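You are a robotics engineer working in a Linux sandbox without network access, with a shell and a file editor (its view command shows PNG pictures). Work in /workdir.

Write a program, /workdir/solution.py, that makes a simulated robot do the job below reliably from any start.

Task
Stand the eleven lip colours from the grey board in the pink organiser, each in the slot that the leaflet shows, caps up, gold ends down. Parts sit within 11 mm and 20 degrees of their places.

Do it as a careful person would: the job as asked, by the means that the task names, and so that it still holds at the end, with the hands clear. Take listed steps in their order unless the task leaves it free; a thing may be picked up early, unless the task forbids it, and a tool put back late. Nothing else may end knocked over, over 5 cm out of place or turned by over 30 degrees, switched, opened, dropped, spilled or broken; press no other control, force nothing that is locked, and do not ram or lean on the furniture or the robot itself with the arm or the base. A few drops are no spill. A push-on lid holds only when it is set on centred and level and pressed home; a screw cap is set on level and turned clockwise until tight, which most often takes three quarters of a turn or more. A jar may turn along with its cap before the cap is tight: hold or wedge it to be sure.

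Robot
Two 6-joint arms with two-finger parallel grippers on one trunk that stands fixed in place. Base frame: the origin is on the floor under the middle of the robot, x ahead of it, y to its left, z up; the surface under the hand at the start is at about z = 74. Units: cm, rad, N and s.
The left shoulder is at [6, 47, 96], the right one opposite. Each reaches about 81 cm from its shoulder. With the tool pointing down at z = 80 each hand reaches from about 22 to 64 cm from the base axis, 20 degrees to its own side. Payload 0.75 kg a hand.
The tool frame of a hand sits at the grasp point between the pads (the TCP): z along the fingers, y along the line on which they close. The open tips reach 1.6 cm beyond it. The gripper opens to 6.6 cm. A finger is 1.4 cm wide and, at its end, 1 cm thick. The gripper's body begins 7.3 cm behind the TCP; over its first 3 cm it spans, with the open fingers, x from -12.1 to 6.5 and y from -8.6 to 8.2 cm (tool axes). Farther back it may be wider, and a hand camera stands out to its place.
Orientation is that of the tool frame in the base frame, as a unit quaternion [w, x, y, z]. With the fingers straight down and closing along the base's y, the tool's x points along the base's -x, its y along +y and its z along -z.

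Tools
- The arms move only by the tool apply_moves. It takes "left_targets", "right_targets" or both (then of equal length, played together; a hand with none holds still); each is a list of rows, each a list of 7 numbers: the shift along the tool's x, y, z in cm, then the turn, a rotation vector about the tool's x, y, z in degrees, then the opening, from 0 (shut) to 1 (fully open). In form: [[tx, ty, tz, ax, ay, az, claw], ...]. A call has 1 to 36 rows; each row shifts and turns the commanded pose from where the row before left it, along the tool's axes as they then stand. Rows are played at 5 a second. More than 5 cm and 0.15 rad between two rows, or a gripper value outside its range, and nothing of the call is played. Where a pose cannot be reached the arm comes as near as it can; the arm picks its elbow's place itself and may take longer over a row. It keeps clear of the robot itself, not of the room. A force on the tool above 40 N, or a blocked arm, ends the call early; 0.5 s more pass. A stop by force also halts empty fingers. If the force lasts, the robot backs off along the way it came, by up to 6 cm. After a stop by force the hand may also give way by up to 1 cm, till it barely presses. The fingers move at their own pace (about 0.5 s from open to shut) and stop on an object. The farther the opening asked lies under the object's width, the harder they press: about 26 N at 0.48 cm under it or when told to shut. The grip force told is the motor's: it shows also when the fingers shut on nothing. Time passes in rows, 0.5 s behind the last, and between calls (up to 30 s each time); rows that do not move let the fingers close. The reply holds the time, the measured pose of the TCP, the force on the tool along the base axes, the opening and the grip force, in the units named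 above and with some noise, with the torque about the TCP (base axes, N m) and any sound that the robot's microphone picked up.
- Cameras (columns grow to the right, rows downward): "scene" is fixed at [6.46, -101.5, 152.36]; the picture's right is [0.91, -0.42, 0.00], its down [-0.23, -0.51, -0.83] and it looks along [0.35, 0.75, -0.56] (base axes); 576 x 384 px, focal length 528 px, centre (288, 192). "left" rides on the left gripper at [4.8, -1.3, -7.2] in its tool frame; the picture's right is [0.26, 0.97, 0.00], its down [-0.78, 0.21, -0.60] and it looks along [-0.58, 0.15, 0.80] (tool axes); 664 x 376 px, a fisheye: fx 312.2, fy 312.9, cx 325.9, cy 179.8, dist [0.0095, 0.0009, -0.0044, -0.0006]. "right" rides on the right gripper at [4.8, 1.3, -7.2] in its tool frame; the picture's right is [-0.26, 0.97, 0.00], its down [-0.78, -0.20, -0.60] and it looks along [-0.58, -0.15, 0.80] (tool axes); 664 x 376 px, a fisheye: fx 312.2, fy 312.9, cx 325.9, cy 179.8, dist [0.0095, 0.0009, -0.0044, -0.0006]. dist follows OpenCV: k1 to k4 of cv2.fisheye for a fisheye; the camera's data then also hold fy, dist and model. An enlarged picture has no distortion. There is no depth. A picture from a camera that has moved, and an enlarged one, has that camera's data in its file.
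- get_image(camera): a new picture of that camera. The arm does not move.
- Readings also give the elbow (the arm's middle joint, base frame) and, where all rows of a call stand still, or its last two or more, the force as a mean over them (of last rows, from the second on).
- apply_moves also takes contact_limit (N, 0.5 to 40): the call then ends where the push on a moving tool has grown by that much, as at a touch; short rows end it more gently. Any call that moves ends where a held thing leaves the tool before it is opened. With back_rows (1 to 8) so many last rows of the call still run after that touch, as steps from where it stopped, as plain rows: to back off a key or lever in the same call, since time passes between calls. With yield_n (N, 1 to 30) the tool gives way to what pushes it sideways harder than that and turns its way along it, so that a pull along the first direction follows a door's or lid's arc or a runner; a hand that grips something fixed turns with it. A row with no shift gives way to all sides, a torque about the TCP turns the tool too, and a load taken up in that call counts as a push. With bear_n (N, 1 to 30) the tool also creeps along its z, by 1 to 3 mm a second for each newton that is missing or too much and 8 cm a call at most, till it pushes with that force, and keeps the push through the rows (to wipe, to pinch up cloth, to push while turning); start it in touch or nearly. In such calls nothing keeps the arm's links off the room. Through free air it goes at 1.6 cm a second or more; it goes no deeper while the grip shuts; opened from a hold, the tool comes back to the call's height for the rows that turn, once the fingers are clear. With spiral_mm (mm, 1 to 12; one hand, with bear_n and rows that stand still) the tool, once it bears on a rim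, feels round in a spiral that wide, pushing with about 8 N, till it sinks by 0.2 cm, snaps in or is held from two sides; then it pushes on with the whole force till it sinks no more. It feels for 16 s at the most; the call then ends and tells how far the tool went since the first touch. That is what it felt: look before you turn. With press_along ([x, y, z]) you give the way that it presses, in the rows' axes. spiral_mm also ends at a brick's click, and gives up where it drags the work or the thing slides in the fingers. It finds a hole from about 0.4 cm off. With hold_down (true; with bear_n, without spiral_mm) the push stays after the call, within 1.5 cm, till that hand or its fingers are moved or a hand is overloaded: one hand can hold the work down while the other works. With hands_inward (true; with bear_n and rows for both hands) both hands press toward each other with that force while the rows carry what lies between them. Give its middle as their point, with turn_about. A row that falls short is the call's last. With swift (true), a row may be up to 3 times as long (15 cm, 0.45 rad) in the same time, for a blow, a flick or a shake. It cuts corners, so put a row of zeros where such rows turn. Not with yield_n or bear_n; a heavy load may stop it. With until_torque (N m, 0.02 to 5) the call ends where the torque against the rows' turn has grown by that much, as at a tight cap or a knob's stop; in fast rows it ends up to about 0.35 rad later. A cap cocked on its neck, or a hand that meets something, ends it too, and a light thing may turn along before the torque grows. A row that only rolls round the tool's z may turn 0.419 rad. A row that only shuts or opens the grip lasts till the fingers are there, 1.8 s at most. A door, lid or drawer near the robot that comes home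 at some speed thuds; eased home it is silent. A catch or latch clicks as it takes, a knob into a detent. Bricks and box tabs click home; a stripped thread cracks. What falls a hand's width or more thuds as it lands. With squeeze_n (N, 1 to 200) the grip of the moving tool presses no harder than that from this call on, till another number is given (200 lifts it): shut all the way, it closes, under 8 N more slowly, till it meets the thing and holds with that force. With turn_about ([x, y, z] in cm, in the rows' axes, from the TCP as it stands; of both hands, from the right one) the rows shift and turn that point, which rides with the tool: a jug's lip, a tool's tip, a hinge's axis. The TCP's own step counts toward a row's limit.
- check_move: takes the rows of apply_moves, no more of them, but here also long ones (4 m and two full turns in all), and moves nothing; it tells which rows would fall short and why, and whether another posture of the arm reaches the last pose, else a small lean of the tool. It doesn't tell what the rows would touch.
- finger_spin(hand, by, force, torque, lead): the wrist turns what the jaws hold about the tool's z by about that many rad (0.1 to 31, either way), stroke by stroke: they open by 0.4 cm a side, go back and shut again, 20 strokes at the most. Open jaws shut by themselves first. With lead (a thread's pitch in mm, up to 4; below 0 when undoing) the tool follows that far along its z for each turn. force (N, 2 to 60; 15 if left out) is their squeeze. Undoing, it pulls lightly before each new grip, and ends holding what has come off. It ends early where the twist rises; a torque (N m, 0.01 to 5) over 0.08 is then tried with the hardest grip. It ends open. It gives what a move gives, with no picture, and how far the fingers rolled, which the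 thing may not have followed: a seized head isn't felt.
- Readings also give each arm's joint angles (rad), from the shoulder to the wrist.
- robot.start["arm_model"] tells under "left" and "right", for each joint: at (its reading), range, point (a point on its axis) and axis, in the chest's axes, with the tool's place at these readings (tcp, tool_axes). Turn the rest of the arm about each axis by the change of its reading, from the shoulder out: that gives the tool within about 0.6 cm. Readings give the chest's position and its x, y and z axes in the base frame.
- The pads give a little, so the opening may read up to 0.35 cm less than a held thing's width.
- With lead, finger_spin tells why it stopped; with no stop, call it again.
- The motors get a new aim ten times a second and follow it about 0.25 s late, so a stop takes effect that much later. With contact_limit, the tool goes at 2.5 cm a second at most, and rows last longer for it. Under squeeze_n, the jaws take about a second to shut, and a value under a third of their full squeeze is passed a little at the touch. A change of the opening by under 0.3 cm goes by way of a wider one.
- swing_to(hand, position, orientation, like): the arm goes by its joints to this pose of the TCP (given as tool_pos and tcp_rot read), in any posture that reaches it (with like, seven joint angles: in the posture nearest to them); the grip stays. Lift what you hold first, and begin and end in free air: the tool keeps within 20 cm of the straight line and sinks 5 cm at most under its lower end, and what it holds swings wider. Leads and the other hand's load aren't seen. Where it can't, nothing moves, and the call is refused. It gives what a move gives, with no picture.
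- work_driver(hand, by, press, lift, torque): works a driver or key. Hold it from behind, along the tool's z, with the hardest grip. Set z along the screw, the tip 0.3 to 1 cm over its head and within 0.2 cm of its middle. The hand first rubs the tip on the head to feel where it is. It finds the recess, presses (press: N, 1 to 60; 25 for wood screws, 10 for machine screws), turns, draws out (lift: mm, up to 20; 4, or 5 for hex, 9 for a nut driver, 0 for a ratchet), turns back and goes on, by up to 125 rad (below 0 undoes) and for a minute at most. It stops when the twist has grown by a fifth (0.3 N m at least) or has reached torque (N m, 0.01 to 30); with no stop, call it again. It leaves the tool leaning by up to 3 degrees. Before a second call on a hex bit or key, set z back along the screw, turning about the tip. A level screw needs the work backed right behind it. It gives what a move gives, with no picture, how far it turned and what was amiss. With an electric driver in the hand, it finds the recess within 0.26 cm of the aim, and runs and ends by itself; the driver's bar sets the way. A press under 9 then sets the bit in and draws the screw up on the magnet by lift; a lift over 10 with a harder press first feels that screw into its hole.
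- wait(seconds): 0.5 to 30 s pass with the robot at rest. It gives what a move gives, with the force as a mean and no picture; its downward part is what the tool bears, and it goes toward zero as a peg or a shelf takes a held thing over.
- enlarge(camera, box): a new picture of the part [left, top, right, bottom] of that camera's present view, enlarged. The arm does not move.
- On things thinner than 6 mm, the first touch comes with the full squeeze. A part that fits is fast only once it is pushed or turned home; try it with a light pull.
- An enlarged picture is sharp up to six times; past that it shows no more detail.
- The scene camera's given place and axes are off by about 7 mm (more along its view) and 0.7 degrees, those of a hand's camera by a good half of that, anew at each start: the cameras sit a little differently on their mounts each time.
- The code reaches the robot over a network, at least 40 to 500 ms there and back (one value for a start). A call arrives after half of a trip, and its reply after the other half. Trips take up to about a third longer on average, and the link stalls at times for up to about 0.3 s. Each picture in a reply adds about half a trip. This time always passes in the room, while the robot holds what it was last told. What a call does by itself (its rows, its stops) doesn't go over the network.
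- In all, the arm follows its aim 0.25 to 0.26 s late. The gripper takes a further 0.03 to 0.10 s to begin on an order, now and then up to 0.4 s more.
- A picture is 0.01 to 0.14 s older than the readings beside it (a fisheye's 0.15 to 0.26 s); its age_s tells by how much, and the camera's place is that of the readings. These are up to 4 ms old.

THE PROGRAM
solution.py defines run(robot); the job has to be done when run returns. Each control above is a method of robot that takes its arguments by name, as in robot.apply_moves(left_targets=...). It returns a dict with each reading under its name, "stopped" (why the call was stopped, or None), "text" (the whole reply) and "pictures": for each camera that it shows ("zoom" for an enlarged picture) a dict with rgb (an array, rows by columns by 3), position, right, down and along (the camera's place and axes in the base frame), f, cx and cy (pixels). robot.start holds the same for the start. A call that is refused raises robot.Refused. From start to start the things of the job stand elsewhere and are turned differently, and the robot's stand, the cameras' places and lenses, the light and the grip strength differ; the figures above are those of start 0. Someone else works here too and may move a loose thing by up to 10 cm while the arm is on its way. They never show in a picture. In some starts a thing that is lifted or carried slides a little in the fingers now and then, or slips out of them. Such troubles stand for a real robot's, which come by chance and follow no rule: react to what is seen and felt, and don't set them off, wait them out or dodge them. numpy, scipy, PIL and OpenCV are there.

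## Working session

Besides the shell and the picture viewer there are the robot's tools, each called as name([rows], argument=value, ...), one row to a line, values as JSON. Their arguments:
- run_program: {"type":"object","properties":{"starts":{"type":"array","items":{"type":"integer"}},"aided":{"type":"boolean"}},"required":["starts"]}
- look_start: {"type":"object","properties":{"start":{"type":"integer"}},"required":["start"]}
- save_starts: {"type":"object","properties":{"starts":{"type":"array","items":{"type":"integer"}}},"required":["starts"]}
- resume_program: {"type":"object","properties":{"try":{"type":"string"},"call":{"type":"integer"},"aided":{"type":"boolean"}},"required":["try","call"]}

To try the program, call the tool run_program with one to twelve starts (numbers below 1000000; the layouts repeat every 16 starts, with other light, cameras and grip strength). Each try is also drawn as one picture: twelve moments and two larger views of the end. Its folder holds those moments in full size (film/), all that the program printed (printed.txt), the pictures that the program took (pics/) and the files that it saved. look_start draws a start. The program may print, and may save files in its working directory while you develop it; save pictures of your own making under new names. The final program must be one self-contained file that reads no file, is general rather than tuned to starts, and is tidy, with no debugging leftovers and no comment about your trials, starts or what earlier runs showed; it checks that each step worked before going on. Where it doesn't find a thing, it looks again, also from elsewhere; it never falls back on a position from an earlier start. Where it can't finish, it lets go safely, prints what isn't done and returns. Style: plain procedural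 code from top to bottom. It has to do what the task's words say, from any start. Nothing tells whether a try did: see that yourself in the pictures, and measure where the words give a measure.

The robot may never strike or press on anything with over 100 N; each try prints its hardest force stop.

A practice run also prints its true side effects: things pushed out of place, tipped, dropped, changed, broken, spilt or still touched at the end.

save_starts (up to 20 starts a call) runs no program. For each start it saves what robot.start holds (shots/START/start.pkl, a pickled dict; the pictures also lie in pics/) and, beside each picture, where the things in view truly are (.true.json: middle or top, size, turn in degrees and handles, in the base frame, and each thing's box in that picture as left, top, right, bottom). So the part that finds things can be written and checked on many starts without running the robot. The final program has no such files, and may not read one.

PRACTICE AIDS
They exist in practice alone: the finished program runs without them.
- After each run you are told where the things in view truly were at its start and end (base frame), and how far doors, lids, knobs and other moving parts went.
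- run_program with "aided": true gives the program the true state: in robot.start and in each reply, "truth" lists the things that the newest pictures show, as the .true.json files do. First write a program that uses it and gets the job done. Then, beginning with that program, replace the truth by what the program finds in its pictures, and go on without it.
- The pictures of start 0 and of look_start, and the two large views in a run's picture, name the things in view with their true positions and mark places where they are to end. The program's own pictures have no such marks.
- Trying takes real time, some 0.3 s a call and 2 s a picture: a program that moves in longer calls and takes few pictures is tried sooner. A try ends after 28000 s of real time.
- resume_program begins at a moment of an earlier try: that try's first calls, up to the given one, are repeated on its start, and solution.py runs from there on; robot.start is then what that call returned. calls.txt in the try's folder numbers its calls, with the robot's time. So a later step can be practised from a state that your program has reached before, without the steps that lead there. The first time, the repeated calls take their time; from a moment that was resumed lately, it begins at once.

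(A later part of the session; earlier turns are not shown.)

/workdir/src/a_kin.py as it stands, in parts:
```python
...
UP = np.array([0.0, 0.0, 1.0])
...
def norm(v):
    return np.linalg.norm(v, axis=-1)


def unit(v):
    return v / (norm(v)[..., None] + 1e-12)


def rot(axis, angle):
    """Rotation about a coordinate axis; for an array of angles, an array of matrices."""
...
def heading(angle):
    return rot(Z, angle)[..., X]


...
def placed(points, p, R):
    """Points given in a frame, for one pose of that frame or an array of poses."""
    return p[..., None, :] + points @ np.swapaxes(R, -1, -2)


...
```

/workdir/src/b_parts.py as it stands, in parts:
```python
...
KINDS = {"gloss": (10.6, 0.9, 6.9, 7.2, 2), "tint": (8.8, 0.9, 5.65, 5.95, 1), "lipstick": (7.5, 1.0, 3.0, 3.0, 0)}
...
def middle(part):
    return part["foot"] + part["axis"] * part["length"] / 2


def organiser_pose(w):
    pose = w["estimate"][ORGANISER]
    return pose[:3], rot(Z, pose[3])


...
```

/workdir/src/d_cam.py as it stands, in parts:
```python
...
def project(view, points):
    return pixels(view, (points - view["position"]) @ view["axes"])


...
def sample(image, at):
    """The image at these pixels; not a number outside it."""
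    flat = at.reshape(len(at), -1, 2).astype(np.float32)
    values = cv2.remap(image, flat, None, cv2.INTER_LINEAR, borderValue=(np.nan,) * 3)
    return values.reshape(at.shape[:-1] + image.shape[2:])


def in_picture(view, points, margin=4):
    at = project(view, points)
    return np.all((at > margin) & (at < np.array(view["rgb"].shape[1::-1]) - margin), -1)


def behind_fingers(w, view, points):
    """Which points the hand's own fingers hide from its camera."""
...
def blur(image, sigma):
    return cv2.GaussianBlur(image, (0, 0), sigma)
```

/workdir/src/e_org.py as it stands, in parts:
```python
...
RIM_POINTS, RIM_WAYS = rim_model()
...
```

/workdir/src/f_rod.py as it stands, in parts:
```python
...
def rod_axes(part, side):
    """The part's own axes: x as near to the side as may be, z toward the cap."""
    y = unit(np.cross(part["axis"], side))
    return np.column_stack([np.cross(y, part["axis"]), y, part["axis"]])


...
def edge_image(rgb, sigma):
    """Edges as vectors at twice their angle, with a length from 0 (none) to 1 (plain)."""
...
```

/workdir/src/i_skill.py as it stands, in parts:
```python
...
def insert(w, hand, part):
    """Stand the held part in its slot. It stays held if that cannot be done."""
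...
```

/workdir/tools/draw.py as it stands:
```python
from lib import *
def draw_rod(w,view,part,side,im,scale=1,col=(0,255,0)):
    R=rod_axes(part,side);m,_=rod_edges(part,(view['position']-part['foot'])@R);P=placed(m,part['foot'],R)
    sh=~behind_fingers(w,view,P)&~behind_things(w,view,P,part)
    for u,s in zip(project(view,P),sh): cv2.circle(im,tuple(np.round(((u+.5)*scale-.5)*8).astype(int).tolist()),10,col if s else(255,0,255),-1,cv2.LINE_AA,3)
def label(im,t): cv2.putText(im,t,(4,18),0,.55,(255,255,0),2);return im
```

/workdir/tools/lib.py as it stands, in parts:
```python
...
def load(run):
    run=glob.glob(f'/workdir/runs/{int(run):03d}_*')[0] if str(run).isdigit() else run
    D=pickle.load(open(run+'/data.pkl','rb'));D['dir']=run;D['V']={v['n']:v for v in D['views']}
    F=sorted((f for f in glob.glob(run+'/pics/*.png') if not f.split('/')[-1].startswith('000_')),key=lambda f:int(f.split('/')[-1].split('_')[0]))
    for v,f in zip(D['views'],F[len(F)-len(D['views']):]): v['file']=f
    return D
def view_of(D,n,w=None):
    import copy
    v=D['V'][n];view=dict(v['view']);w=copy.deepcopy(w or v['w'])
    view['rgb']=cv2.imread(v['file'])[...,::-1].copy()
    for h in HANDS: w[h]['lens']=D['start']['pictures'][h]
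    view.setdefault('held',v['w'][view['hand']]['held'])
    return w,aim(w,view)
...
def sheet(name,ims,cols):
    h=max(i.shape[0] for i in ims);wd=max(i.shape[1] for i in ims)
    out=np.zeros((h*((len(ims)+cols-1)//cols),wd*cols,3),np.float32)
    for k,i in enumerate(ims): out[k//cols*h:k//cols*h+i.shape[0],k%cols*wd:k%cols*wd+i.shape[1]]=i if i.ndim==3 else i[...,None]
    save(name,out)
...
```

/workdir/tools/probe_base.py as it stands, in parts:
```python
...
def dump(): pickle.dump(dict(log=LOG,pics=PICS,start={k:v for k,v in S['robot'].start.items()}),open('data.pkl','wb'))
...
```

```bash
cd /workdir && cat > tools/fits.py <<'E'
import sys;sys.path.insert(0,'/workdir/tools')
from draw import *
# fits.py RUNDIR cols scale n... : overlays of logged rod fits (green) and priors (red) -> /tmp/m.png
D=load('/workdir/runs/'+sys.argv[1]);ims=[];s=float(sys.argv[3])
for n in map(int,sys.argv[4:]):
    w,v=view_of(D,n);im=cv2.resize(v['rgb'],None,fx=s,fy=s,interpolation=cv2.INTER_AREA);t=str(n)
    for f in D['fits']:
        if f['n']==n: draw_rod(w,v,f['fit'],f['side'],im,s);t+=f" {f['quality']:.2f}"
    if not D['V'][n]['zoom']:
        pl,R=organiser_pose(w)
        for u in project(v,placed(RIM_POINTS,pl,R)): cv2.circle(im,tuple(np.round((u+.5)*s-.5).astype(int).tolist()),1,(0,255,255),-1)
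    ims.append(label(im,t))
sheet('/tmp/m.png',ims,int(sys.argv[2]))
E
python tools/fits.py 012_start3 4 0.6 242 246 249 252 264 269 277 281 320 324 330 338
```

```text
(no output)
```

View /tmp/m.png

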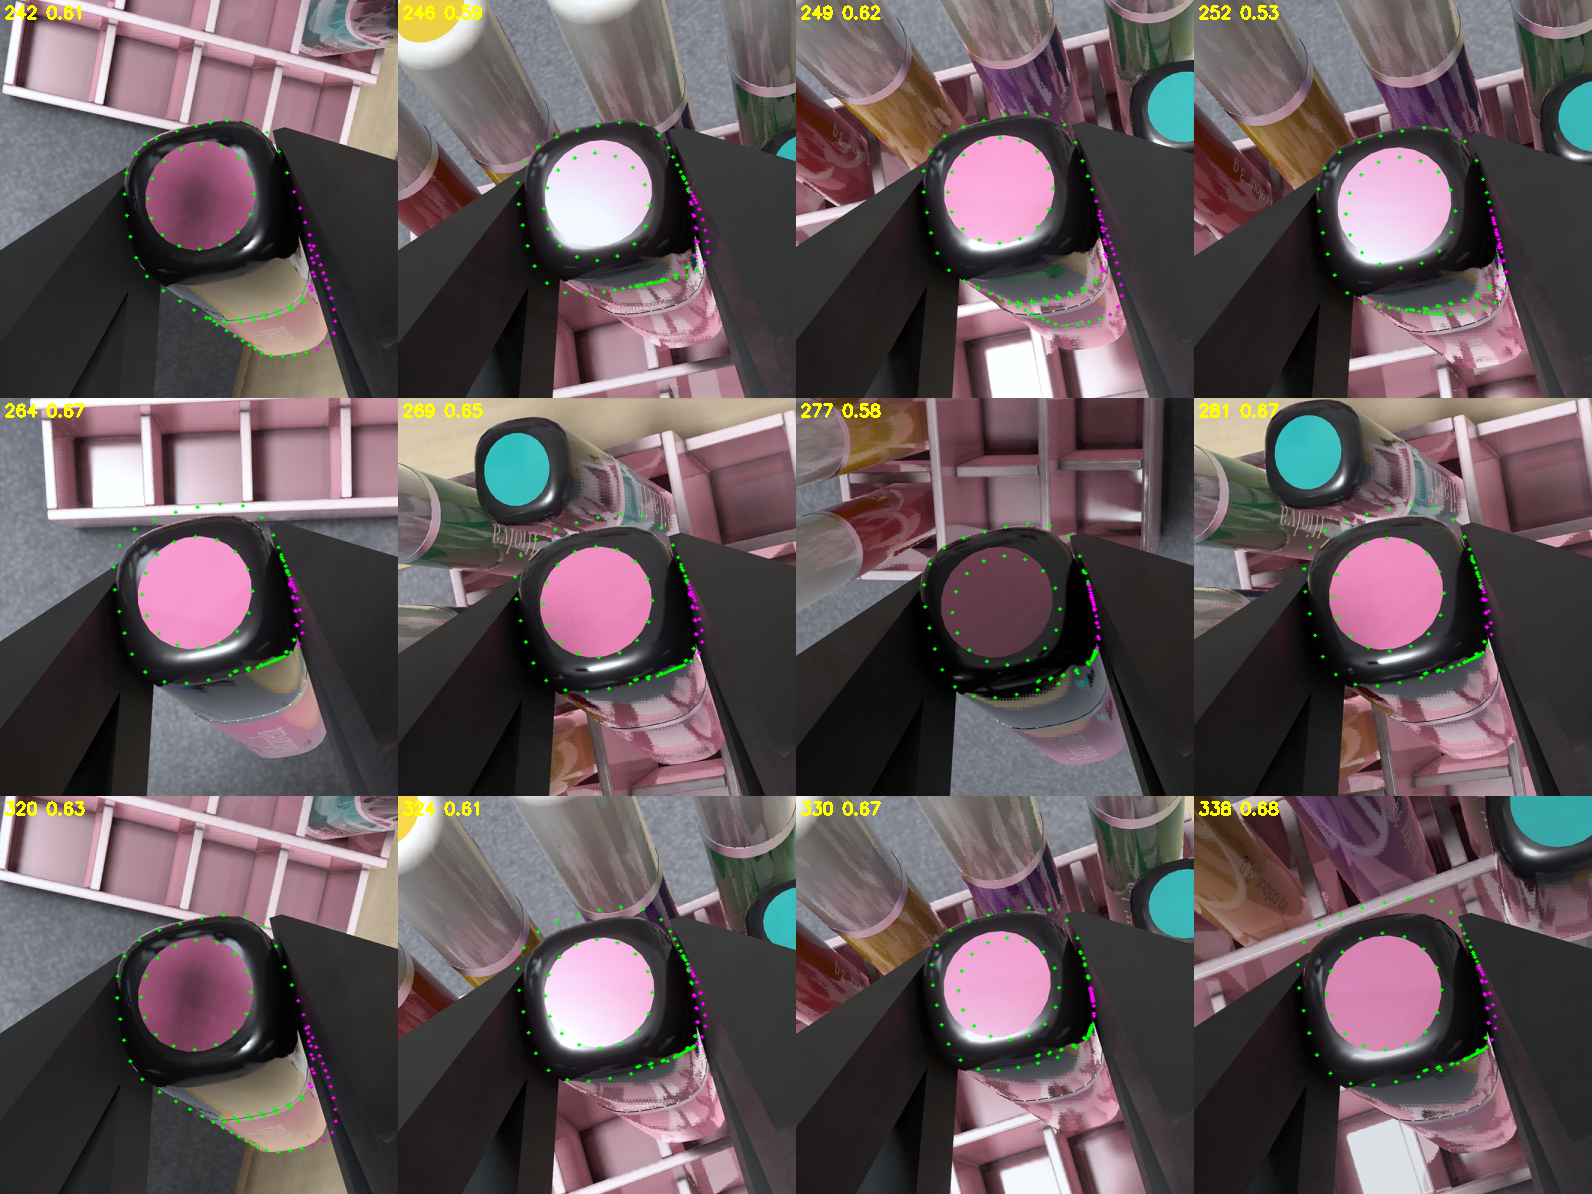

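```bash
cd /workdir && awk -F'[][]' '($2>=580 && $2<=625) || ($2>=700 && $2<=751)' runs/012_start3/log.txt | grep -v -E "top_paint|scan|set_gap" | cut -c1-150 | sed 's/ [0-9.]*s$//' | tr -s ' '; python tools/fits.py 012_start3 4 0.5 587 591 601 605 657 661 702 709 723 727 742 748
```

```text
[580] pick brown lipstick True held
[582] fit_organiser 0.55 [ 0.07 0.02 -0. ] -0.18
[582] fit_organiser 0.23 [0.7 2.67 0. ] -4.1
[582] fit_organiser 0.22 [1.4 0.27 0. ] 0.39
[582] fit_organiser 0.2 [ 0.19 -0.01 0. ] 5.66
[582] fit_organiser 0.17 [-0.07 -0.01 0. ] 3.6
[582] search_organiser False [54.22 -1.41 74.66 0.11]
[582] fit_organiser 0.55 [ 0.07 0.02 -0. ] -0.18
[584] fit_organiser 0.41 [ 0.06 -0. 0. ] -0.19
[584] fit_organiser 0.29 [-5.67 -0.63 -0. ] 0.57
[584] fit_organiser 0.0 [0. 0. 0.] 0.0
[584] fit_organiser 0.17 [-6.52 -0.16 -0. ] -1.95
[584] fit_organiser 0.21 [-3.21 4.43 -0. ] 15.61
[584] search_organiser False [54.22 -1.41 74.66 0.11]
[584] fit_organiser 0.41 [ 0.06 -0. 0. ] -0.19
[586] fit_organiser 0.63 [-0.01 -0.08 0. ] -0.12
[586] fit_organiser 0.27 [3.01 3.05 0. ] -2.11
[586] fit_organiser 0.22 [6.86 1.89 0.01] 0.1
[586] fit_organiser 0.23 [5.38 3.51 0. ] 12.3
[586] fit_organiser 0.23 [7.16 1.56 0.01] 2.95
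[586] search_organiser False [54.22 -1.41 74.66 0.11]
[586] fit_organiser 0.63 [-0.01 -0.08 0. ] -0.12
[587] fit_rod brown lipstick held 0.66 top [ 0.03 -0.07 0.18] foot [-0.03 -0.15 0.19] T [ 0.17 -0.04 0.3 ]
[589] come_to_slot True 0.99 [-20. 0.] 1.6
[590] fit_organiser 0.0 [0. 0. 0.] 0.0
[591] fit_rod brown lipstick held 0.67 top [ 0.01 -0.03 0.06] foot [ 0.05 -0.02 0.06] T [ 0.13 -0.06 0.28]
[592] nudge 79.96 [ 0.04 -0.13 -0.16] [-4. -2.6 1.4]
[593] nudge 79.76 [-0.05 -0.06 -0.25] [-5.5 -2. 0.5]
[594] nudge 79.61 [-0.05 -0.01 -0.1 ] [-5.3 -2.5 1.3]
[595] nudge 78.41 [0. 0.06 0.29] [-4.8 -2.6 1.3]
[596] nudge 77.56 [0.45 0.16 1.07] [-4.8 -3. 6.7]
[597] nudge 77.56 [0.42 0.15 1.05] [ 1.1 -0.8 12.6]
[597] lower_into_slot False
[600] fit_organiser 0.56 [0.03 0.06 0. ] -0.16
[600] fit_organiser 0.23 [3.62 2.21 0. ] 2.54
[600] fit_organiser 0.25 [-1.12 3.12 -0. ] 5.93
[600] fit_organiser 0.25 [-1.33 -1.74 -0. ] -9.2
[600] fit_organiser 0.28 [-2.46 -0.24 -0. ] -1.6
[600] search_organiser False [54.21 -1.49 74.66 0.1 ]
[600] fit_organiser 0.56 [0.03 0.06 0. ] -0.16
[601] fit_rod brown lipstick held 0.64 top [ 0.01 0.09 -0.12] foot [-0.08 0.01 -0.11] T [ 0.07 -0.04 0.2 ]
[603] come_to_slot True 0.99 [-20. 0.] 1.6
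[604] fit_organiser 0.0 [0. 0. 0.] 0.0
[605] fit_rod brown lipstick held 0.69 top [-0.01 -0.08 0.11] foot [ 0.08 -0.02 0.11] T [ 0.1 -0.11 0.33]
[606] nudge 79.96 [-0.04 -0.18 -0.47] [-4.9 -2.8 -0.1]
[607] nudge 79.76 [-0.04 0.15 -0.03] [ 1.1 1. -1.3]
[608] nudge 79.61 [-0.16 -0.05 -0.12] [-0.1 0. 0.5]
[609] nudge 79.51 [-0.05 -0.2 -0.26] [-4.6 -3.1 0.8]
[610] nudge 78.41 [0.02 0.01 0.32] [-5. -3.3 3.1]
[611] nudge 77.56 [0.56 0.25 1.15] [-4.8 -4.3 8.6]
[612] nudge 77.56 [0.55 0.24 1.13] [ 3.3 -0.1 12.4]
[612] lower_into_slot False
[615] fit_organiser 0.62 [0.02 0.03 0. ] 0.08
[615] fit_organiser 0.24 [ 3.4 -0.43 0. ] 0.15
[615] fit_organiser 0.25 [-1.34 -1.64 -0. ] -9.2
[615] fit_organiser 0.19 [-0.52 -0.43 -0. ] -9.65
[615] fit_organiser 0.23 [-0.03 -0.06 0. ] -6.49
[615] search_organiser False [54.24 -1.43 74.66 0.1 ]
[615] fit_organiser 0.62 [0.02 0.03 0. ] 0.08
[616] fit_rod brown lipstick held 0.63 top [-0. 0.09 -0.08] foot [-0.1 -0.12 -0.07] T [ 0.04 -0. 0.26]
[618] come_to_slot True 0.99 [-20. 0.] 1.6
[619] fit_organiser 0.0 [0. 0. 0.] 0.0
[620] fit_rod brown lipstick held 0.65 top [ 0.01 -0.07 0.11] foot [ 0.06 -0.04 0.11] T [ 0.13 -0.12 0.41]
[621] nudge 79.96 [ 0.04 -0. 0.06] [-3.4 -1.5 0.9]
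[622] nudge 78.41 [0.14 0.05 0.34] [-5. -4.2 3.4]
[623] nudge 77.56 [0.38 0.24 1.19] [-4.5 -3.6 8.9]
[624] nudge 77.56 [0.3 0.21 1.15] [ 4. 1.2 12.9]
[624] lower_into_slot False
[700] come_to_slot True 0.99 [-20. 0.] 1.6
[701] fit_organiser 0.0 [0. 0. 0.] 0.0
[702] fit_rod brown lipstick held 0.68 top [ 0.03 -0.06 0.08] foot [ 0.06 -0. 0.08] T [ 0.06 -0.2 0.4 ]
[703] nudge 79.96 [-0.14 -0.15 -0.23] [-4.2 -2.7 1. ]
[704] nudge 79.76 [-0.09 0.03 -0.28] [-5.9 -3.2 0.8]
[705] nudge 79.61 [ 0.05 -0.02 -0.14] [ 3.5 2. -2.4]
[706] nudge 78.41 [-0.06 0.01 0.24] [-3.9 -2.7 1.2]
[707] nudge 77.56 [ 0.01 -0.02 -0.09] [-5.3 -2.8 0.6]
[708] nudge 76.46 [-0.11 -0.02 -0.09] [-5.1 -3.8 1.4]
[709] fit_rod brown lipstick held 0.66 top [ 0.01 0.01 -0.09] foot [-0.02 -0.02 -0.09] T [ 0.13 -0.11 0.33]
[709] lower_into_slot True
[712] fit_rod brown lipstick standing 0.57 top [-0.08 -0. 0.18] foot [-0.01 -0.51 0.2 ] T [ 0.12 -0.17 0.24]
[712] stands brown lipstick True
[712] make_move ===== brown lipstick standing
[712] plan_move white lipstick 0.99 right 55.0 None
[715] fit_rod white lipstick lying 0.69 top [-0.29 0.17 -0.06] foot [-0.22 0.18 -0.06] T [ 0.18 -0.13 0.13]
[717] nudge 77.47 [ 0.08 -0.07 -0.01] [-1.9 -1.6 1.6]
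[718] nudge 76.77 [ 0.03 -0.1 -0.1 ] [-0.6 -2.9 1. ]
[720] pick white lipstick True held
[722] fit_organiser 0.66 [0.01 0.05 0. ] 0.33
[722] fit_organiser 0.23 [ 6.6 -0.13 0. ] 0.38
[722] fit_organiser 0.14 [-1.74 -0.21 -0. ] 3.13
[722] fit_organiser 0.28 [ 1.79 -0.04 0. ] -7.78
[722] fit_organiser 0.23 [ 0.27 -2.8 -0. ] -2.51
[722] search_organiser False [54.34 -1.29 74.66 0.11]
[722] fit_organiser 0.66 [0.01 0.05 0. ] 0.34
[723] fit_rod white lipstick held 0.63 top [-0.05 0. 0.05] foot [-0.03 0.24 0.05] T [ 0.12 -0.09 0.14]
[725] come_to_slot True 1.0 [0. 0.] 1.6
[726] fit_organiser 0.0 [0. 0. 0.] 0.0
[727] fit_rod white lipstick held 0.7 top [ 0.03 -0.04 0.09] foot [0. 0. 0.09] T [ 0.1 -0.11 0.29]
[728] nudge 79.96 [0.08 0.03 0.09] [-5.9 -2.3 1.5]
[729] nudge 79.76 [0.1 0.05 0.03] [-7.4 -2.3 1.1]
[730] nudge 79.61 [-0.26 -0.08 -0.39] [-1.5 -1.4 1.9]
[731] nudge 79.51 [0.13 0.11 0.13] [-5.1 -1.6 1.4]
[732] nudge 78.41 [0.02 0.04 0.19] [-5.1 -1.9 0.4]
[733] nudge 77.56 [0.3 0.13 1. ] [-6.6 -4.1 7.6]
[734] nudge 77.56 [0.28 0.14 1. ] [-2.1 -4.6 13.4]
[734] lower_into_slot False
[737] fit_organiser 0.68 [ 0.02 -0. 0. ] -0.01
[737] fit_organiser 0.17 [1.41 0.32 0. ] 0.62
[737] fit_organiser 0.2 [3.77 0.49 0. ] 6.32
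[737] fit_organiser 0.36 [ 3.54 -0.32 0. ] 2.46
[737] fit_organiser 0.23 [ 1.74 -0.12 0. ] 4.11
[737] search_organiser False [54.36 -1.24 74.66 0.12]
[737] fit_organiser 0.68 [0.02 0. 0. ] -0.01
[738] fit_rod white lipstick held 0.64 top [-0.03 0.04 -0.08] foot [ 0. -0.05 -0.08] T [ 0.1 -0.07 0.22]
[740] come_to_slot True 1.0 [0. 0.] 1.6
[741] fit_organiser 0.0 [0. 0. 0.] 0.0
[742] fit_rod white lipstick held 0.71 top [ 0.03 -0.04 0.09] foot [-0.01 0.02 0.09] T [ 0.12 -0.07 0.35]
[743] nudge 79.96 [ 0.07 -0.09 -0.04] [-4.8 -2.2 1. ]
[744] nudge 79.76 [0.05 0.01 0.11] [-1.4 -1.2 1.1]
[745] nudge 78.41 [-0.11 -0.07 -0.06] [-6.2 -2.8 1. ]
[746] nudge 77.56 [ 0.01 0. -0.1 ] [-4.7 -2.8 0.7]
[747] nudge 76.46 [-0.04 -0.02 -0.04] [-5.3 -3.1 1.5]
[748] fit_rod white lipstick held 0.69 top [ 0.03 -0.03 0.06] foot [0. 0. 0.06] T [ 0.12 -0.08 0.38]
[748] lower_into_slot True
[751] fit_rod white lipstick standing 0.53 top [0.02 0.05 0.06] foot [ 0.11 -0.03 0.06] T [ 0.15 -0.02 0.11]
[751] stands white lipstick True
[751] make_move ===== white lipstick standing
[751] plan_move black lipstick 0.71 left 90.0 [ 38.22 16.89 225. ]
```

View /tmp/m.png

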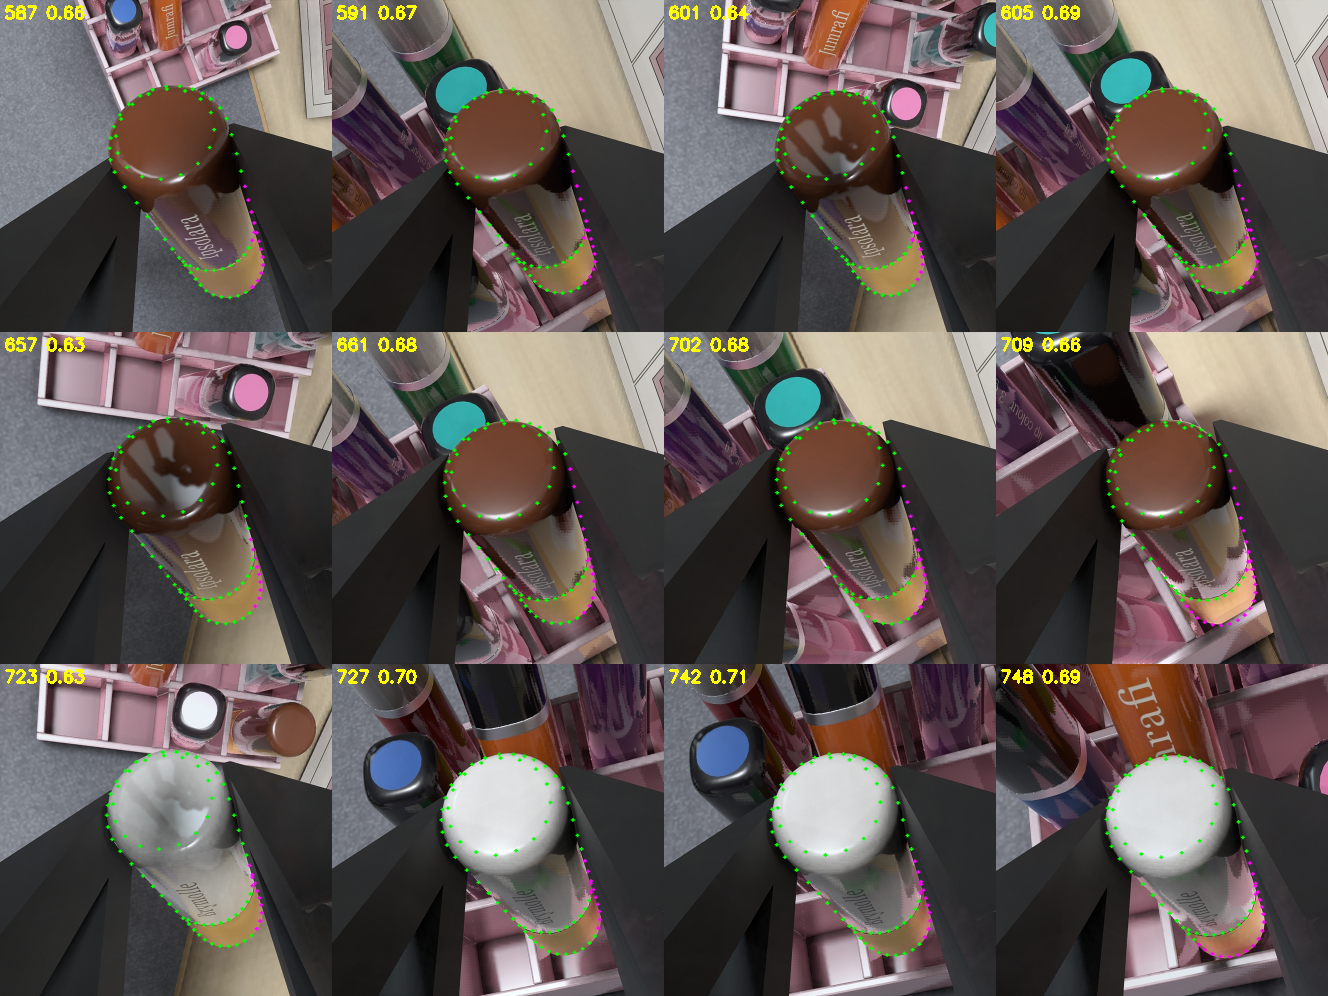

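```bash
cd /workdir && grep -E "=====|stands.*False|STOPPED|SHORT|SOUND|REFUSED|lower_into.*False|come_to_slot|plan_move|pick .*False|search_org" runs/012_start100/log.txt | cut -c1-110 | sed 's/ [0-9.]*s$//' | tr -s ' ' | awk '{k=$2$3; if(k==last && $2=="search_organiser"){next}; last=k; print}' | head -190
```

```text
[5] search_organiser True [41.91 0.86 74.81 2.26]
[52] plan_move red gloss 0.94 right 65.0 None
[67] come_to_slot True 0.97 [-100. 0.] 1.6
[76] make_move ===== red gloss standing
[76] plan_move yellow gloss 0.64 left 60.0 [ 52.1 -1.61 270. ]
[91] make_move ===== yellow gloss lying
[91] plan_move yellow gloss 0.94 right 55.0 None
[105] come_to_slot True 0.96 [120. 0.] 1.6
[118] make_move ===== yellow gloss standing
[118] plan_move purple gloss 0.97 left 55.0 None
[132] come_to_slot True 0.99 [40. 0.] 1.6
[144] make_move ===== purple gloss standing
[144] plan_move green gloss 0.94 right 55.0 None
[159] come_to_slot True 0.96 [130. 0.] 1.6
[171] make_move ===== green gloss standing
[171] plan_move blue tint 0.21 right 60.0 [54.1 -1.71 90. ]
[185] make_move ===== blue tint lying
[185] plan_move blue tint 0.3 left 45.0 None
[199] come_to_slot True 0.43 [82. 11.] 1.3
[211] lower_into_slot False
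[217] come_to_slot True 0.45 [82. 11.] 1.3
[228] lower_into_slot False
[234] come_to_slot True 0.46 [82. 11.] 1.3
[243] lower_into_slot False
[249] come_to_slot True 0.47 [82. 11.] 1.3
[259] lower_into_slot False
[267] make_move ===== blue tint lying
[267] plan_move blue tint 0.31 left 45.0 None
[280] come_to_slot True 0.42 [82. 11.] 1.3
[293] lower_into_slot False
[299] come_to_slot True 0.45 [82. 11.] 1.3
[309] lower_into_slot False
[315] come_to_slot True 0.45 [82. 11.] 1.3
[325] lower_into_slot False
[331] come_to_slot True 0.47 [82. 11.] 1.3
[340] lower_into_slot False
[349] make_move ===== blue tint lying
[349] plan_move blue tint 0.31 left 45.0 None
[362] come_to_slot True 0.42 [82. 11.] 1.3
[375] make_move ===== blue tint standing
[375] plan_move orange tint 0.17 left 65.0 None
[390] come_to_slot True 0.21 [82. 11.] 1.3
[402] make_move ===== orange tint standing
[402] plan_move pink tint 0.33 left 75.0 [ 44.74 10.79 180. ]
[416] make_move ===== pink tint lying
[416] plan_move pink tint 0.49 left 45.0 None
[430] come_to_slot True 0.35 [ 8. 11.] 1.3
[440] lower_into_slot False
[443] search_organiser True [42.31 -0.38 74.75 2.33]
[446] come_to_slot True 0.66 [8. 0.] 1.1
[455] lower_into_slot False
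[458] search_organiser True [42.32 -0.39 74.75 2.33]
[461] come_to_slot True 0.69 [8. 0.] 1.1
[471] lower_into_slot False
[474] search_organiser True [42.33 -0.36 74.75 2.33]
[477] come_to_slot True 0.69 [8. 0.] 1.1
[487] lower_into_slot False
[494] make_move ===== pink tint lying
[494] plan_move pink tint 0.57 left 45.0 None
[507] come_to_slot True 0.49 [ 8. 11.] 1.3
[518] lower_into_slot False
[521] search_organiser True [42.34 -0.39 74.74 2.33]
[524] come_to_slot True 0.68 [8. 0.] 1.1
[531] lower_into_slot False
[534] search_organiser True [42.3 -0.37 74.74 2.33]
[537] come_to_slot True 0.51 [8. 6.] 1.3
[545] lower_into_slot False
[551] come_to_slot True 0.5 [82. 11.] 1.3
[560] lower_into_slot False
[568] make_move ===== pink tint lying
[568] plan_move pink tint 0.57 left 45.0 None
[581] come_to_slot True 0.49 [ 8. 11.] 1.3
[591] lower_into_slot False
[597] come_to_slot True 0.5 [82. 11.] 1.3
[606] lower_into_slot False
[612] come_to_slot True 0.53 [8. 6.] 1.3
[621] lower_into_slot False
[624] search_organiser False [42.3 -0.46 74.74 2.33]
[627] come_to_slot True 0.56 [8. 6.] 1.3
[639] lower_into_slot False
[647] make_move ===== pink tint lying
[647] plan_move pink tint 0.57 left 45.0 None
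[660] come_to_slot True 0.49 [ 8. 11.] 1.3
[674] lower_into_slot False
[677] search_organiser True [42.29 -0.45 74.73 2.33]
[680] come_to_slot True 0.68 [8. 0.] 1.1
[690] lower_into_slot False
[693] search_organiser False [42.29 -0.45 74.73 2.33]
[696] come_to_slot True 0.64 [8. 6.] 1.3
[710] lower_into_slot False
[713] search_organiser True [42.32 -0.45 74.73 2.33]
[716] come_to_slot True 0.69 [8. 0.] 1.1
[724] lower_into_slot False
[731] make_move ===== pink tint lying
[731] plan_move pink tint 0.57 left 45.0 None
[741] search_organiser True [42.28 -0.44 74.74 2.34]
[744] come_to_slot True 0.66 [8. 6.] 1.3
[757] lower_into_slot False
[760] search_organiser True [42.3 -0.41 74.73 2.34]
[763] come_to_slot True 0.65 [8. 6.] 1.3
[774] make_move ===== pink tint standing
[774] plan_move teal tint 0.53 right 60.0 [54.1 -1.71 90. ]
[789] make_move ===== teal tint lying
[789] plan_move teal tint 0.62 left 45.0 None
[801] search_organiser False [42.33 -0.41 74.73 2.34]
[804] come_to_slot True 0.62 [ 0. 11.] 1.3
[817] lower_into_slot False
[820] search_organiser True [42.29 -0.41 74.73 2.33]
[823] come_to_slot True 0.84 [0. 0.] 1.1
[832] lower_into_slot False
[835] search_organiser True [42.29 -0.41 74.73 2.34]
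[838] come_to_slot True 0.84 [0. 0.] 1.1
[848] lower_into_slot False
[851] search_organiser True [42.31 -0.39 74.73 2.34]
[854] come_to_slot True 0.84 [0. 0.] 1.1
[863] lower_into_slot False
[870] make_move ===== teal tint lying
[870] plan_move teal tint 0.64 left 45.0 None
[880] search_organiser True [42.28 -0.38 74.73 2.33]
[883] come_to_slot True 0.53 [ 0. 11.] 1.3
[895] lower_into_slot False
[898] search_organiser False [42.28 -0.38 74.73 2.33]
[901] come_to_slot True 0.7 [8. 6.] 1.3
[915] make_move ===== teal tint standing
[915] plan_move black lipstick 0.69 left 65.0 None
[926] search_organiser False [42.27 -0.38 74.73 2.34]
[929] come_to_slot True 0.99 [30. 0.] 1.6
[943] make_move ===== black lipstick standing
[943] plan_move white lipstick 0.61 right 120.0 [54.1 -1.71 90. ]
[959] make_move ===== white lipstick lying
[959] plan_move white lipstick 0.87 left 45.0 None
[973] come_to_slot True 0.79 [30. 6.] 1.3
[985] make_move ===== white lipstick standing
[985] plan_move brown lipstick 0.98 left 55.0 None
[995] search_organiser False [42.33 -0.39 74.73 2.33]
[997] search_organiser True [42.32 -0.36 74.73 2.34]
[1000] come_to_slot True 1.0 [10. 0.] 1.6
[1010] make_move ===== brown lipstick standing
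[1014] search_organiser False [42.32 -0.36 74.73 2.34]
[1014] stands purple gloss False
[1018] search_organiser False [42.3 -0.41 74.73 2.32]
```

```bash
cd /workdir
cat > /tmp/a.py <<'E'
import sys;sys.path.insert(0,'/workdir/tools')
from draw import *
D=load('/workdir/runs/012_start3')
for n in (60,242,587):
    pass
T=D['V'][246]['truth']
for k in ('pink lip tint','green lip gloss','brown lipstick','pink stepped organiser'): print(T[k])
print([(f['n'],f['prior']['name'][:8],f['prior']['state'][0]) for f in D['fits'] if f['n']>52 and f['prior']['state']=='lying'][:14])
ims=[]
for n in (66,183,587,58,174,575):
    n=min(D['V'],key=lambda m:abs(m-n)+100*(not D['V'][m]['zoom']))
    w,v=view_of(D,n);im=v['rgb'].copy()
    ims.append(label(im,str(n)))
sheet('/tmp/m.png',ims,3)
E
python /tmp/a.py
```

```text
{'name': 'pink lip tint', 'centre': [54.4, -3.2, 85.7], 'size': [1.8, 1.8, 8.8], 'yaw': 0.0, 'tilt': 11, 'foot_top_z': [81.2, 90.2]}
{'name': 'green lip gloss', 'centre': [57.2, 1.1, 82.9], 'size': [1.8, 1.8, 10.6], 'yaw': -21.0, 'tilt': 0, 'foot_top_z': [77.6, 88.2]}
{'name': 'brown lipstick', 'centre': [50.6, 18.4, 75.8], 'size': [2.0, 2.0, 7.5], 'yaw': 101.0, 'tilt': 90, 'foot_top_z': [74.8, 76.8]}
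{'name': 'pink stepped organiser', 'centre': [53.2, -1.9, 77.7], 'size': [11.1, 8.4, 5.8], 'yaw': 1.0, 'tilt': 0, 'foot_top_z': [74.8, 80.6]}
[(58, 'green gl', 'l'), (85, 'purple g', 'l'), (110, 'yellow g', 'l'), (125, 'yellow g', 'l'), (151, 'red glos', 'l'), (174, 'teal tin', 'l'), (200, 'pink tin', 'l'), (215, 'pink tin', 'l'), (225, 'pink tin', 'l'), (231, 'pink tin', 'l'), (234, 'pink tin', 'l'), (312, 'pink tin', 'l'), (345, 'orange t', 'l'), (361, 'orange t', 'l')]
```

View /tmp/m.png

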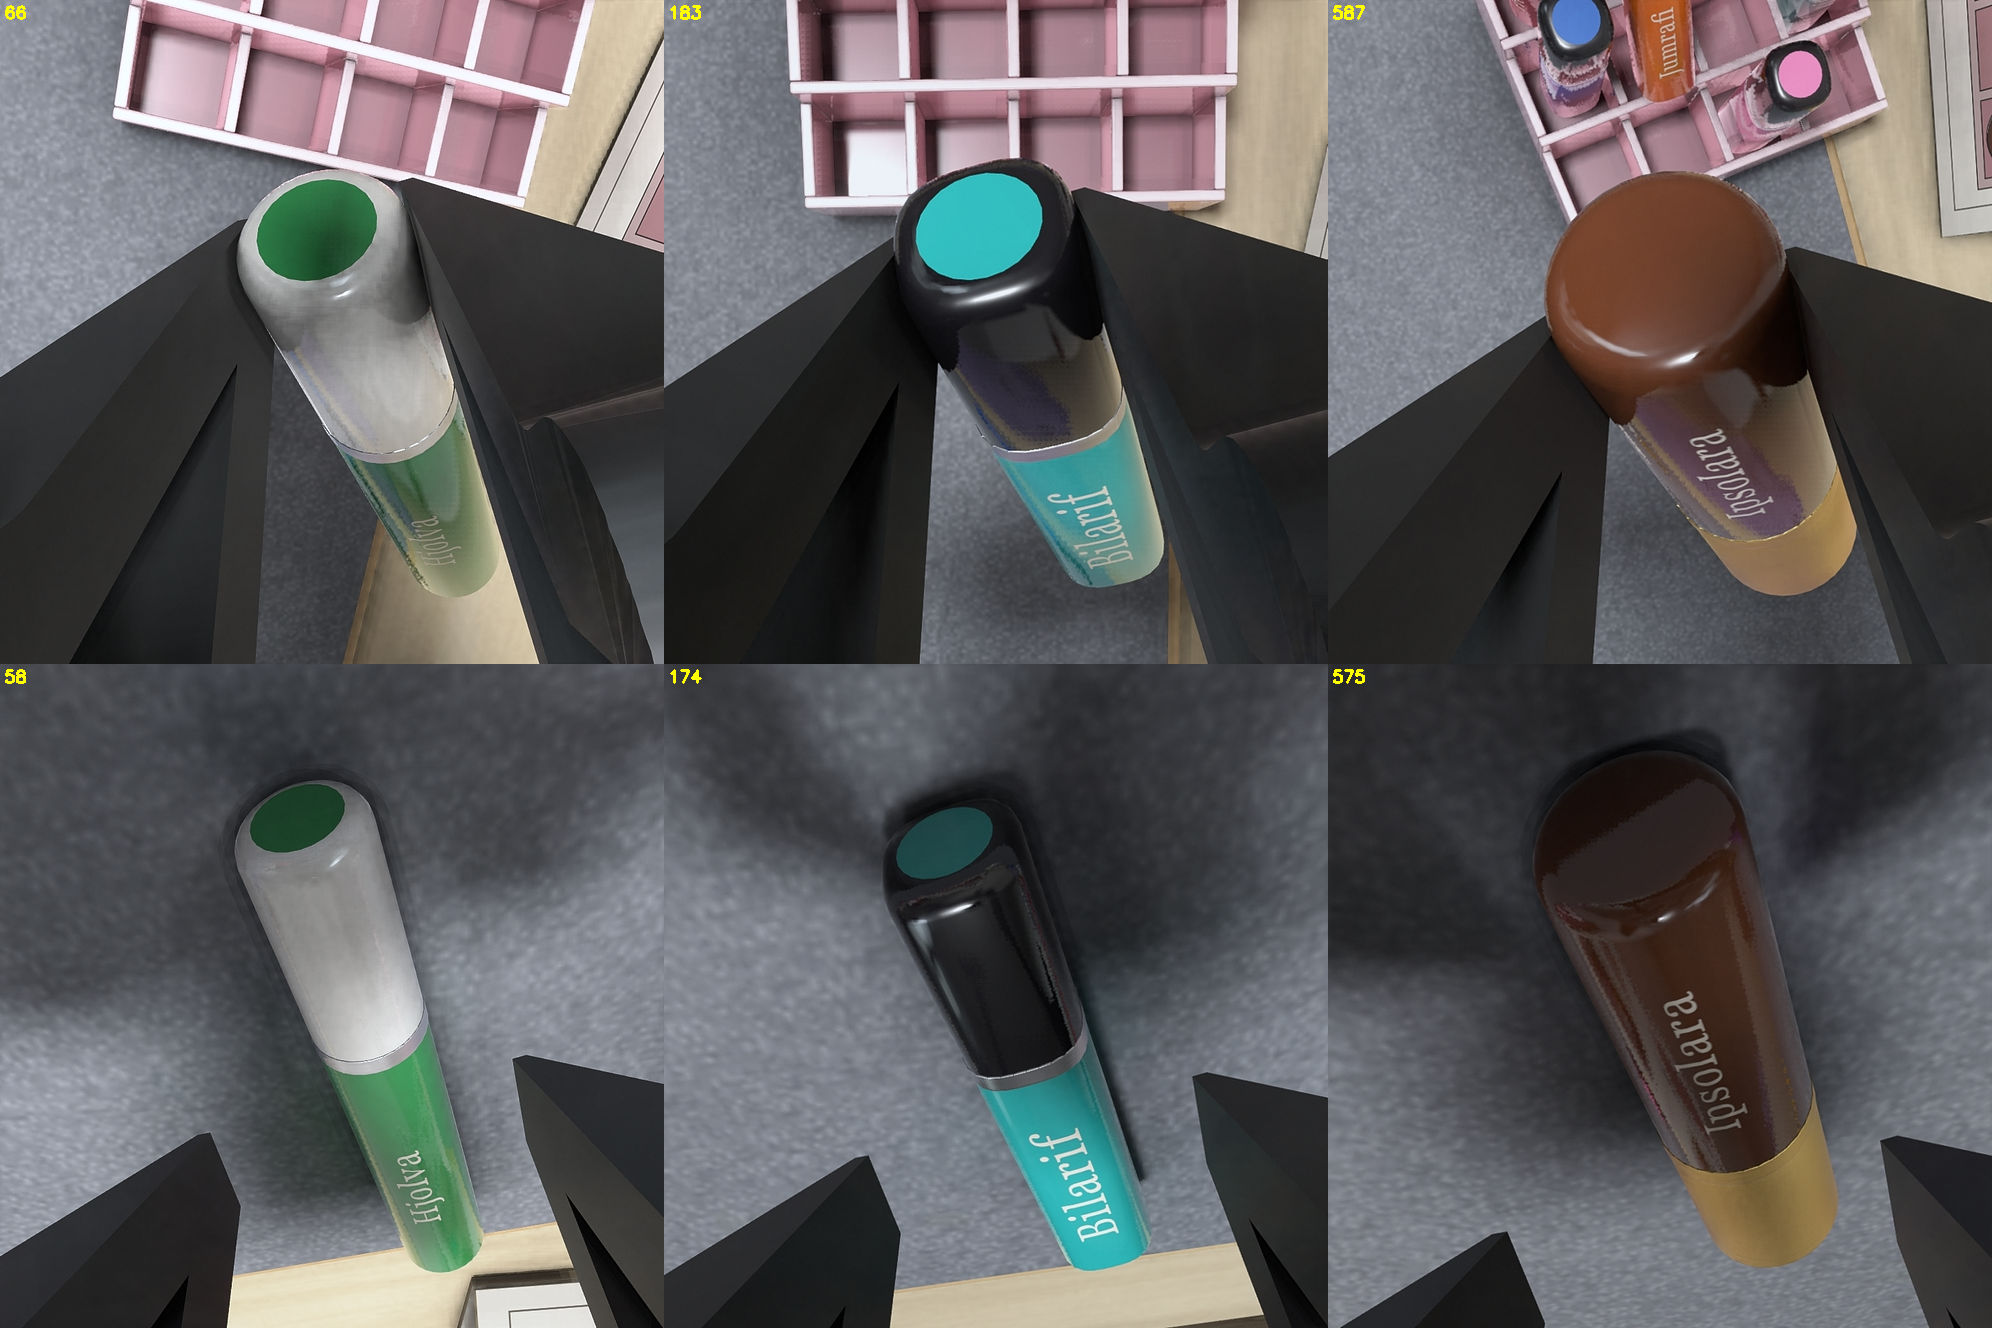

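```bash
cd /workdir && cat > /tmp/tune.py <<'E'
import sys;sys.path.insert(0,'/workdir/tools')
from draw import *
from scipy.optimize import minimize
kind=sys.argv[1]
L,r0,lo,cp,_=KINDS[kind]
S=dict(r=r0,rf=r0,fb=0.12,tr=0.3,e=3.5 if kind=='tint' else 2.0,lower=lo,cap=cp,dot=0.58,rl=r0,L=L)
def gird(S,h,rad,e=None):
    e=e or S['e'];ways=heading(np.linspace(0,2*np.pi,64,endpoint=False));ways=ways/(np.abs(ways)**e).sum(1,keepdims=True)**(1/e)
    return ways*rad+h*UP
def edges_of(S,eye):
    L=S['L'];a=np.radians([0,22,45,68,90])
    prof=[(S['fb']*(1-np.sin(t)),S['rf']-S['fb']*(1-np.cos(t))) for t in a]+[(L-S['tr']*(1-np.sin(t)),S['r']-S['tr']*(1-np.cos(t))) for t in a]
    skin=np.vstack([gird(S,h,r) for h,r in prof])
    seen=(skin-eye)@rod_axes(dict(axis=unit(L/2*UP-eye)),np.array([.6,.7,.4]));flat=seen[:,:2]/seen[:,2:]
    hull=cv2.convexHull(flat.astype(np.float32),returnPoints=False)[:,0];hull=np.r_[hull,hull[0]]
    way=np.r_[0,np.cumsum(norm(np.diff(flat[hull],axis=0)))]
    t=np.linspace(0,way[-1],121)
    lines=[np.column_stack([np.interp(t,way,skin[hull,i]) for i in range(3)])]
    for h,r in ((S['lower'],S['rl']),(S['cap'],S['r']))[:1 if kind=='lipstick' else 2]:
        ring=gird(S,h,r);ring=np.roll(ring,32-np.argmax(unit(ring*[1,1,0])@eye),0);lines.append(ring[20:45:2])
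    if eye[Z]>L+1 and kind!='lipstick':
        top=gird(S,L,S['dot'],2);lines.append(np.vstack([top,top[0]])[::2])
    return np.vstack([(l[1:]+l[:-1])/2 for l in lines]),np.vstack([unit(np.diff(l,axis=0)) for l in lines])
cases=[]
for run in ('012_start3','012_start100'):
    D=load('/workdir/runs/'+run);last=None
    for f in D['fits']:
        if f['prior']['kind']!=kind or not D['V'][f['n']]['zoom'] or f['quality']<0.5: continue
        st=f['prior']['state'];key=(st,f['prior']['name'])
        first=key!=last;last=key
        if st=='standing' or not first: continue
        w,v=view_of(D,f['n'])
        ray=unit(middle(f['fit'])-v['position'])
        if abs(ray@f['fit']['axis'])>0.975: continue
        per=v['f']/norm(middle(f['fit'])-v['position'])
        E=blur(edge_image(v['rgb'],max(1,.025*per)),.012*per);del v['rgb'];v['rgb']=np.zeros((664,664,1),np.uint8)
        cases.append(dict(w=w,v=v,E=E,part=f['fit'],side=f['side'],x=np.zeros(5),st=st))
cases=cases[::max(1,len(cases)//14)]
print(len(cases),[c['st'][0] for c in cases])
def pose(c,x):
    A=rod_axes(c['part'],c['side']);R=A@rot(X,x[3]/6)@rot(Y,x[4]/6);return middle(c['part'])+A@x[:3]-R[:,Z]*L/2,R
def prep(c,S):
    foot,R=pose(c,c['x']);m,wy=edges_of(S,(c['v']['position']-foot)@R);P=placed(m,foot,R)
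    sh=in_picture(c['v'],P)&~behind_fingers(c['w'],c['v'],P)
    al=project(c['v'],P+.1*wy@R.T)-project(c['v'],P);an=2*np.arctan2(al[sh,0],-al[sh,1]);return m[sh],an
def score(c,m,an,x):
    f=np.nan_to_num(sample(c['E'],project(c['v'],placed(m,*pose(c,x)))[:,None]))[:,0];return (f[:,0]*np.cos(an)+f[:,1]*np.sin(an)).mean()
def total(S,keep=False):
    t=0
    for c in cases:
        m,an=prep(c,S);o=minimize(lambda x:-score(c,m,an,x),c['x'],method='Nelder-Mead',options=dict(initial_simplex=c['x']+np.vstack([np.zeros(5),.05*np.eye(5)]),maxfev=130,xatol=.004,fatol=1e-3))
        t-=o.fun
        if keep: c['x']=o.x
    return t/len(cases)
steps=dict(rf=.03,tr=.06,e=.3,lower=.06,cap=.06,dot=.015,rl=.025,fb=.06)
if kind!='tint': del steps['e']
if kind=='lipstick': del steps['dot'],steps['cap']
total(S,True);best=total(S,True);print(best)
for it in range(4):
    for k,d in steps.items():
        for sg in (1,-1):
            moved=False
            while True:
                T=dict(S);T[k]+=sg*d
                if T['fb']<0: break
                s=total(T)
                if s<=best+3e-4: break
                S=T;best=total(S,True);moved=True
            if moved: break
    print(round(best,3),{k:round(v,3) for k,v in S.items()},flush=True)
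    if it==1: steps={k:v/2 for k,v in steps.items()}
ims=[]
for c in cases[:0]: pass
pickle.dump(S,open(f'/tmp/S_{kind}.pk','wb'))
E
(timeout 550 python /tmp/tune.py tint > /tmp/t1 2>&1 &  (timeout 270 python /tmp/tune.py gloss; timeout 270 python /tmp/tune.py lipstick) > /tmp/t2 2>&1; wait); cat /tmp/t1 /tmp/t2
```

```text
24 ['l', 'h', 'l', 'h', 'l', 'h', 'l', 'h', 'l', 'l', 'h', 'l', 'l', 'l', 'l', 'h', 'l', 'l', 'l', 'l', 'l', 'h', 'l', 'l']
0.6017214138927119
0.684 {'r': 0.9, 'rf': 0.87, 'fb': 0.06, 'tr': 0.48, 'e': 2.6, 'lower': 5.47, 'cap': 5.77, 'dot': 0.595, 'rl': 0.9, 'L': 8.8}
0.699 {'r': 0.9, 'rf': 0.9, 'fb': 0.06, 'tr': 0.42, 'e': 2.9, 'lower': 5.47, 'cap': 5.77, 'dot': 0.595, 'rl': 0.925, 'L': 8.8}
0.7 {'r': 0.9, 'rf': 0.9, 'fb': 0.06, 'tr': 0.42, 'e': 2.9, 'lower': 5.47, 'cap': 5.77, 'dot': 0.602, 'rl': 0.925, 'L': 8.8}
0.701 {'r': 0.9, 'rf': 0.9, 'fb': 0.06, 'tr': 0.39, 'e': 2.9, 'lower': 5.47, 'cap': 5.77, 'dot': 0.602, 'rl': 0.925, 'L': 8.8}
16 ['l', 'h', 'l', 'h', 'l', 'h', 'l', 'h', 'l', 'h', 'l', 'h', 'l', 'h', 'l', 'h']
0.7072524075110461
0.724 {'r': 0.9, 'rf': 0.87, 'fb': 0.12, 'tr': 0.36, 'e': 2.0, 'lower': 6.9, 'cap': 7.2, 'dot': 0.595, 'rl': 0.9, 'L': 10.6}
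0.724 {'r': 0.9, 'rf': 0.87, 'fb': 0.12, 'tr': 0.36, 'e': 2.0, 'lower': 6.9, 'cap': 7.2, 'dot': 0.595, 'rl': 0.9, 'L': 10.6}
0.726 {'r': 0.9, 'rf': 0.87, 'fb': 0.12, 'tr': 0.33, 'e': 2.0, 'lower': 6.87, 'cap': 7.2, 'dot': 0.602, 'rl': 0.9, 'L': 10.6}
0.726 {'r': 0.9, 'rf': 0.87, 'fb': 0.12, 'tr': 0.33, 'e': 2.0, 'lower': 6.87, 'cap': 7.2, 'dot': 0.602, 'rl': 0.9, 'L': 10.6}
13 ['l', 'h', 'l', 'h', 'l', 'h', 'l', 'h', 'l', 'h', 'l', 'l', 'h']
0.6986394446116151
0.704 {'r': 1.0, 'rf': 1.03, 'fb': 0.06, 'tr': 0.3, 'e': 2.0, 'lower': 2.94, 'cap': 3.0, 'dot': 0.58, 'rl': 1.0, 'L': 7.5}
0.704 {'r': 1.0, 'rf': 1.03, 'fb': 0.06, 'tr': 0.3, 'e': 2.0, 'lower': 2.94, 'cap': 3.0, 'dot': 0.58, 'rl': 1.0, 'L': 7.5}
0.705 {'r': 1.0, 'rf': 1.03, 'fb': 0.06, 'tr': 0.33, 'e': 2.0, 'lower': 2.94, 'cap': 3.0, 'dot': 0.58, 'rl': 1.0, 'L': 7.5}
0.705 {'r': 1.0, 'rf': 1.03, 'fb': 0.06, 'tr': 0.33, 'e': 2.0, 'lower': 2.94, 'cap': 3.0, 'dot': 0.58, 'rl': 1.0, 'L': 7.5}
```

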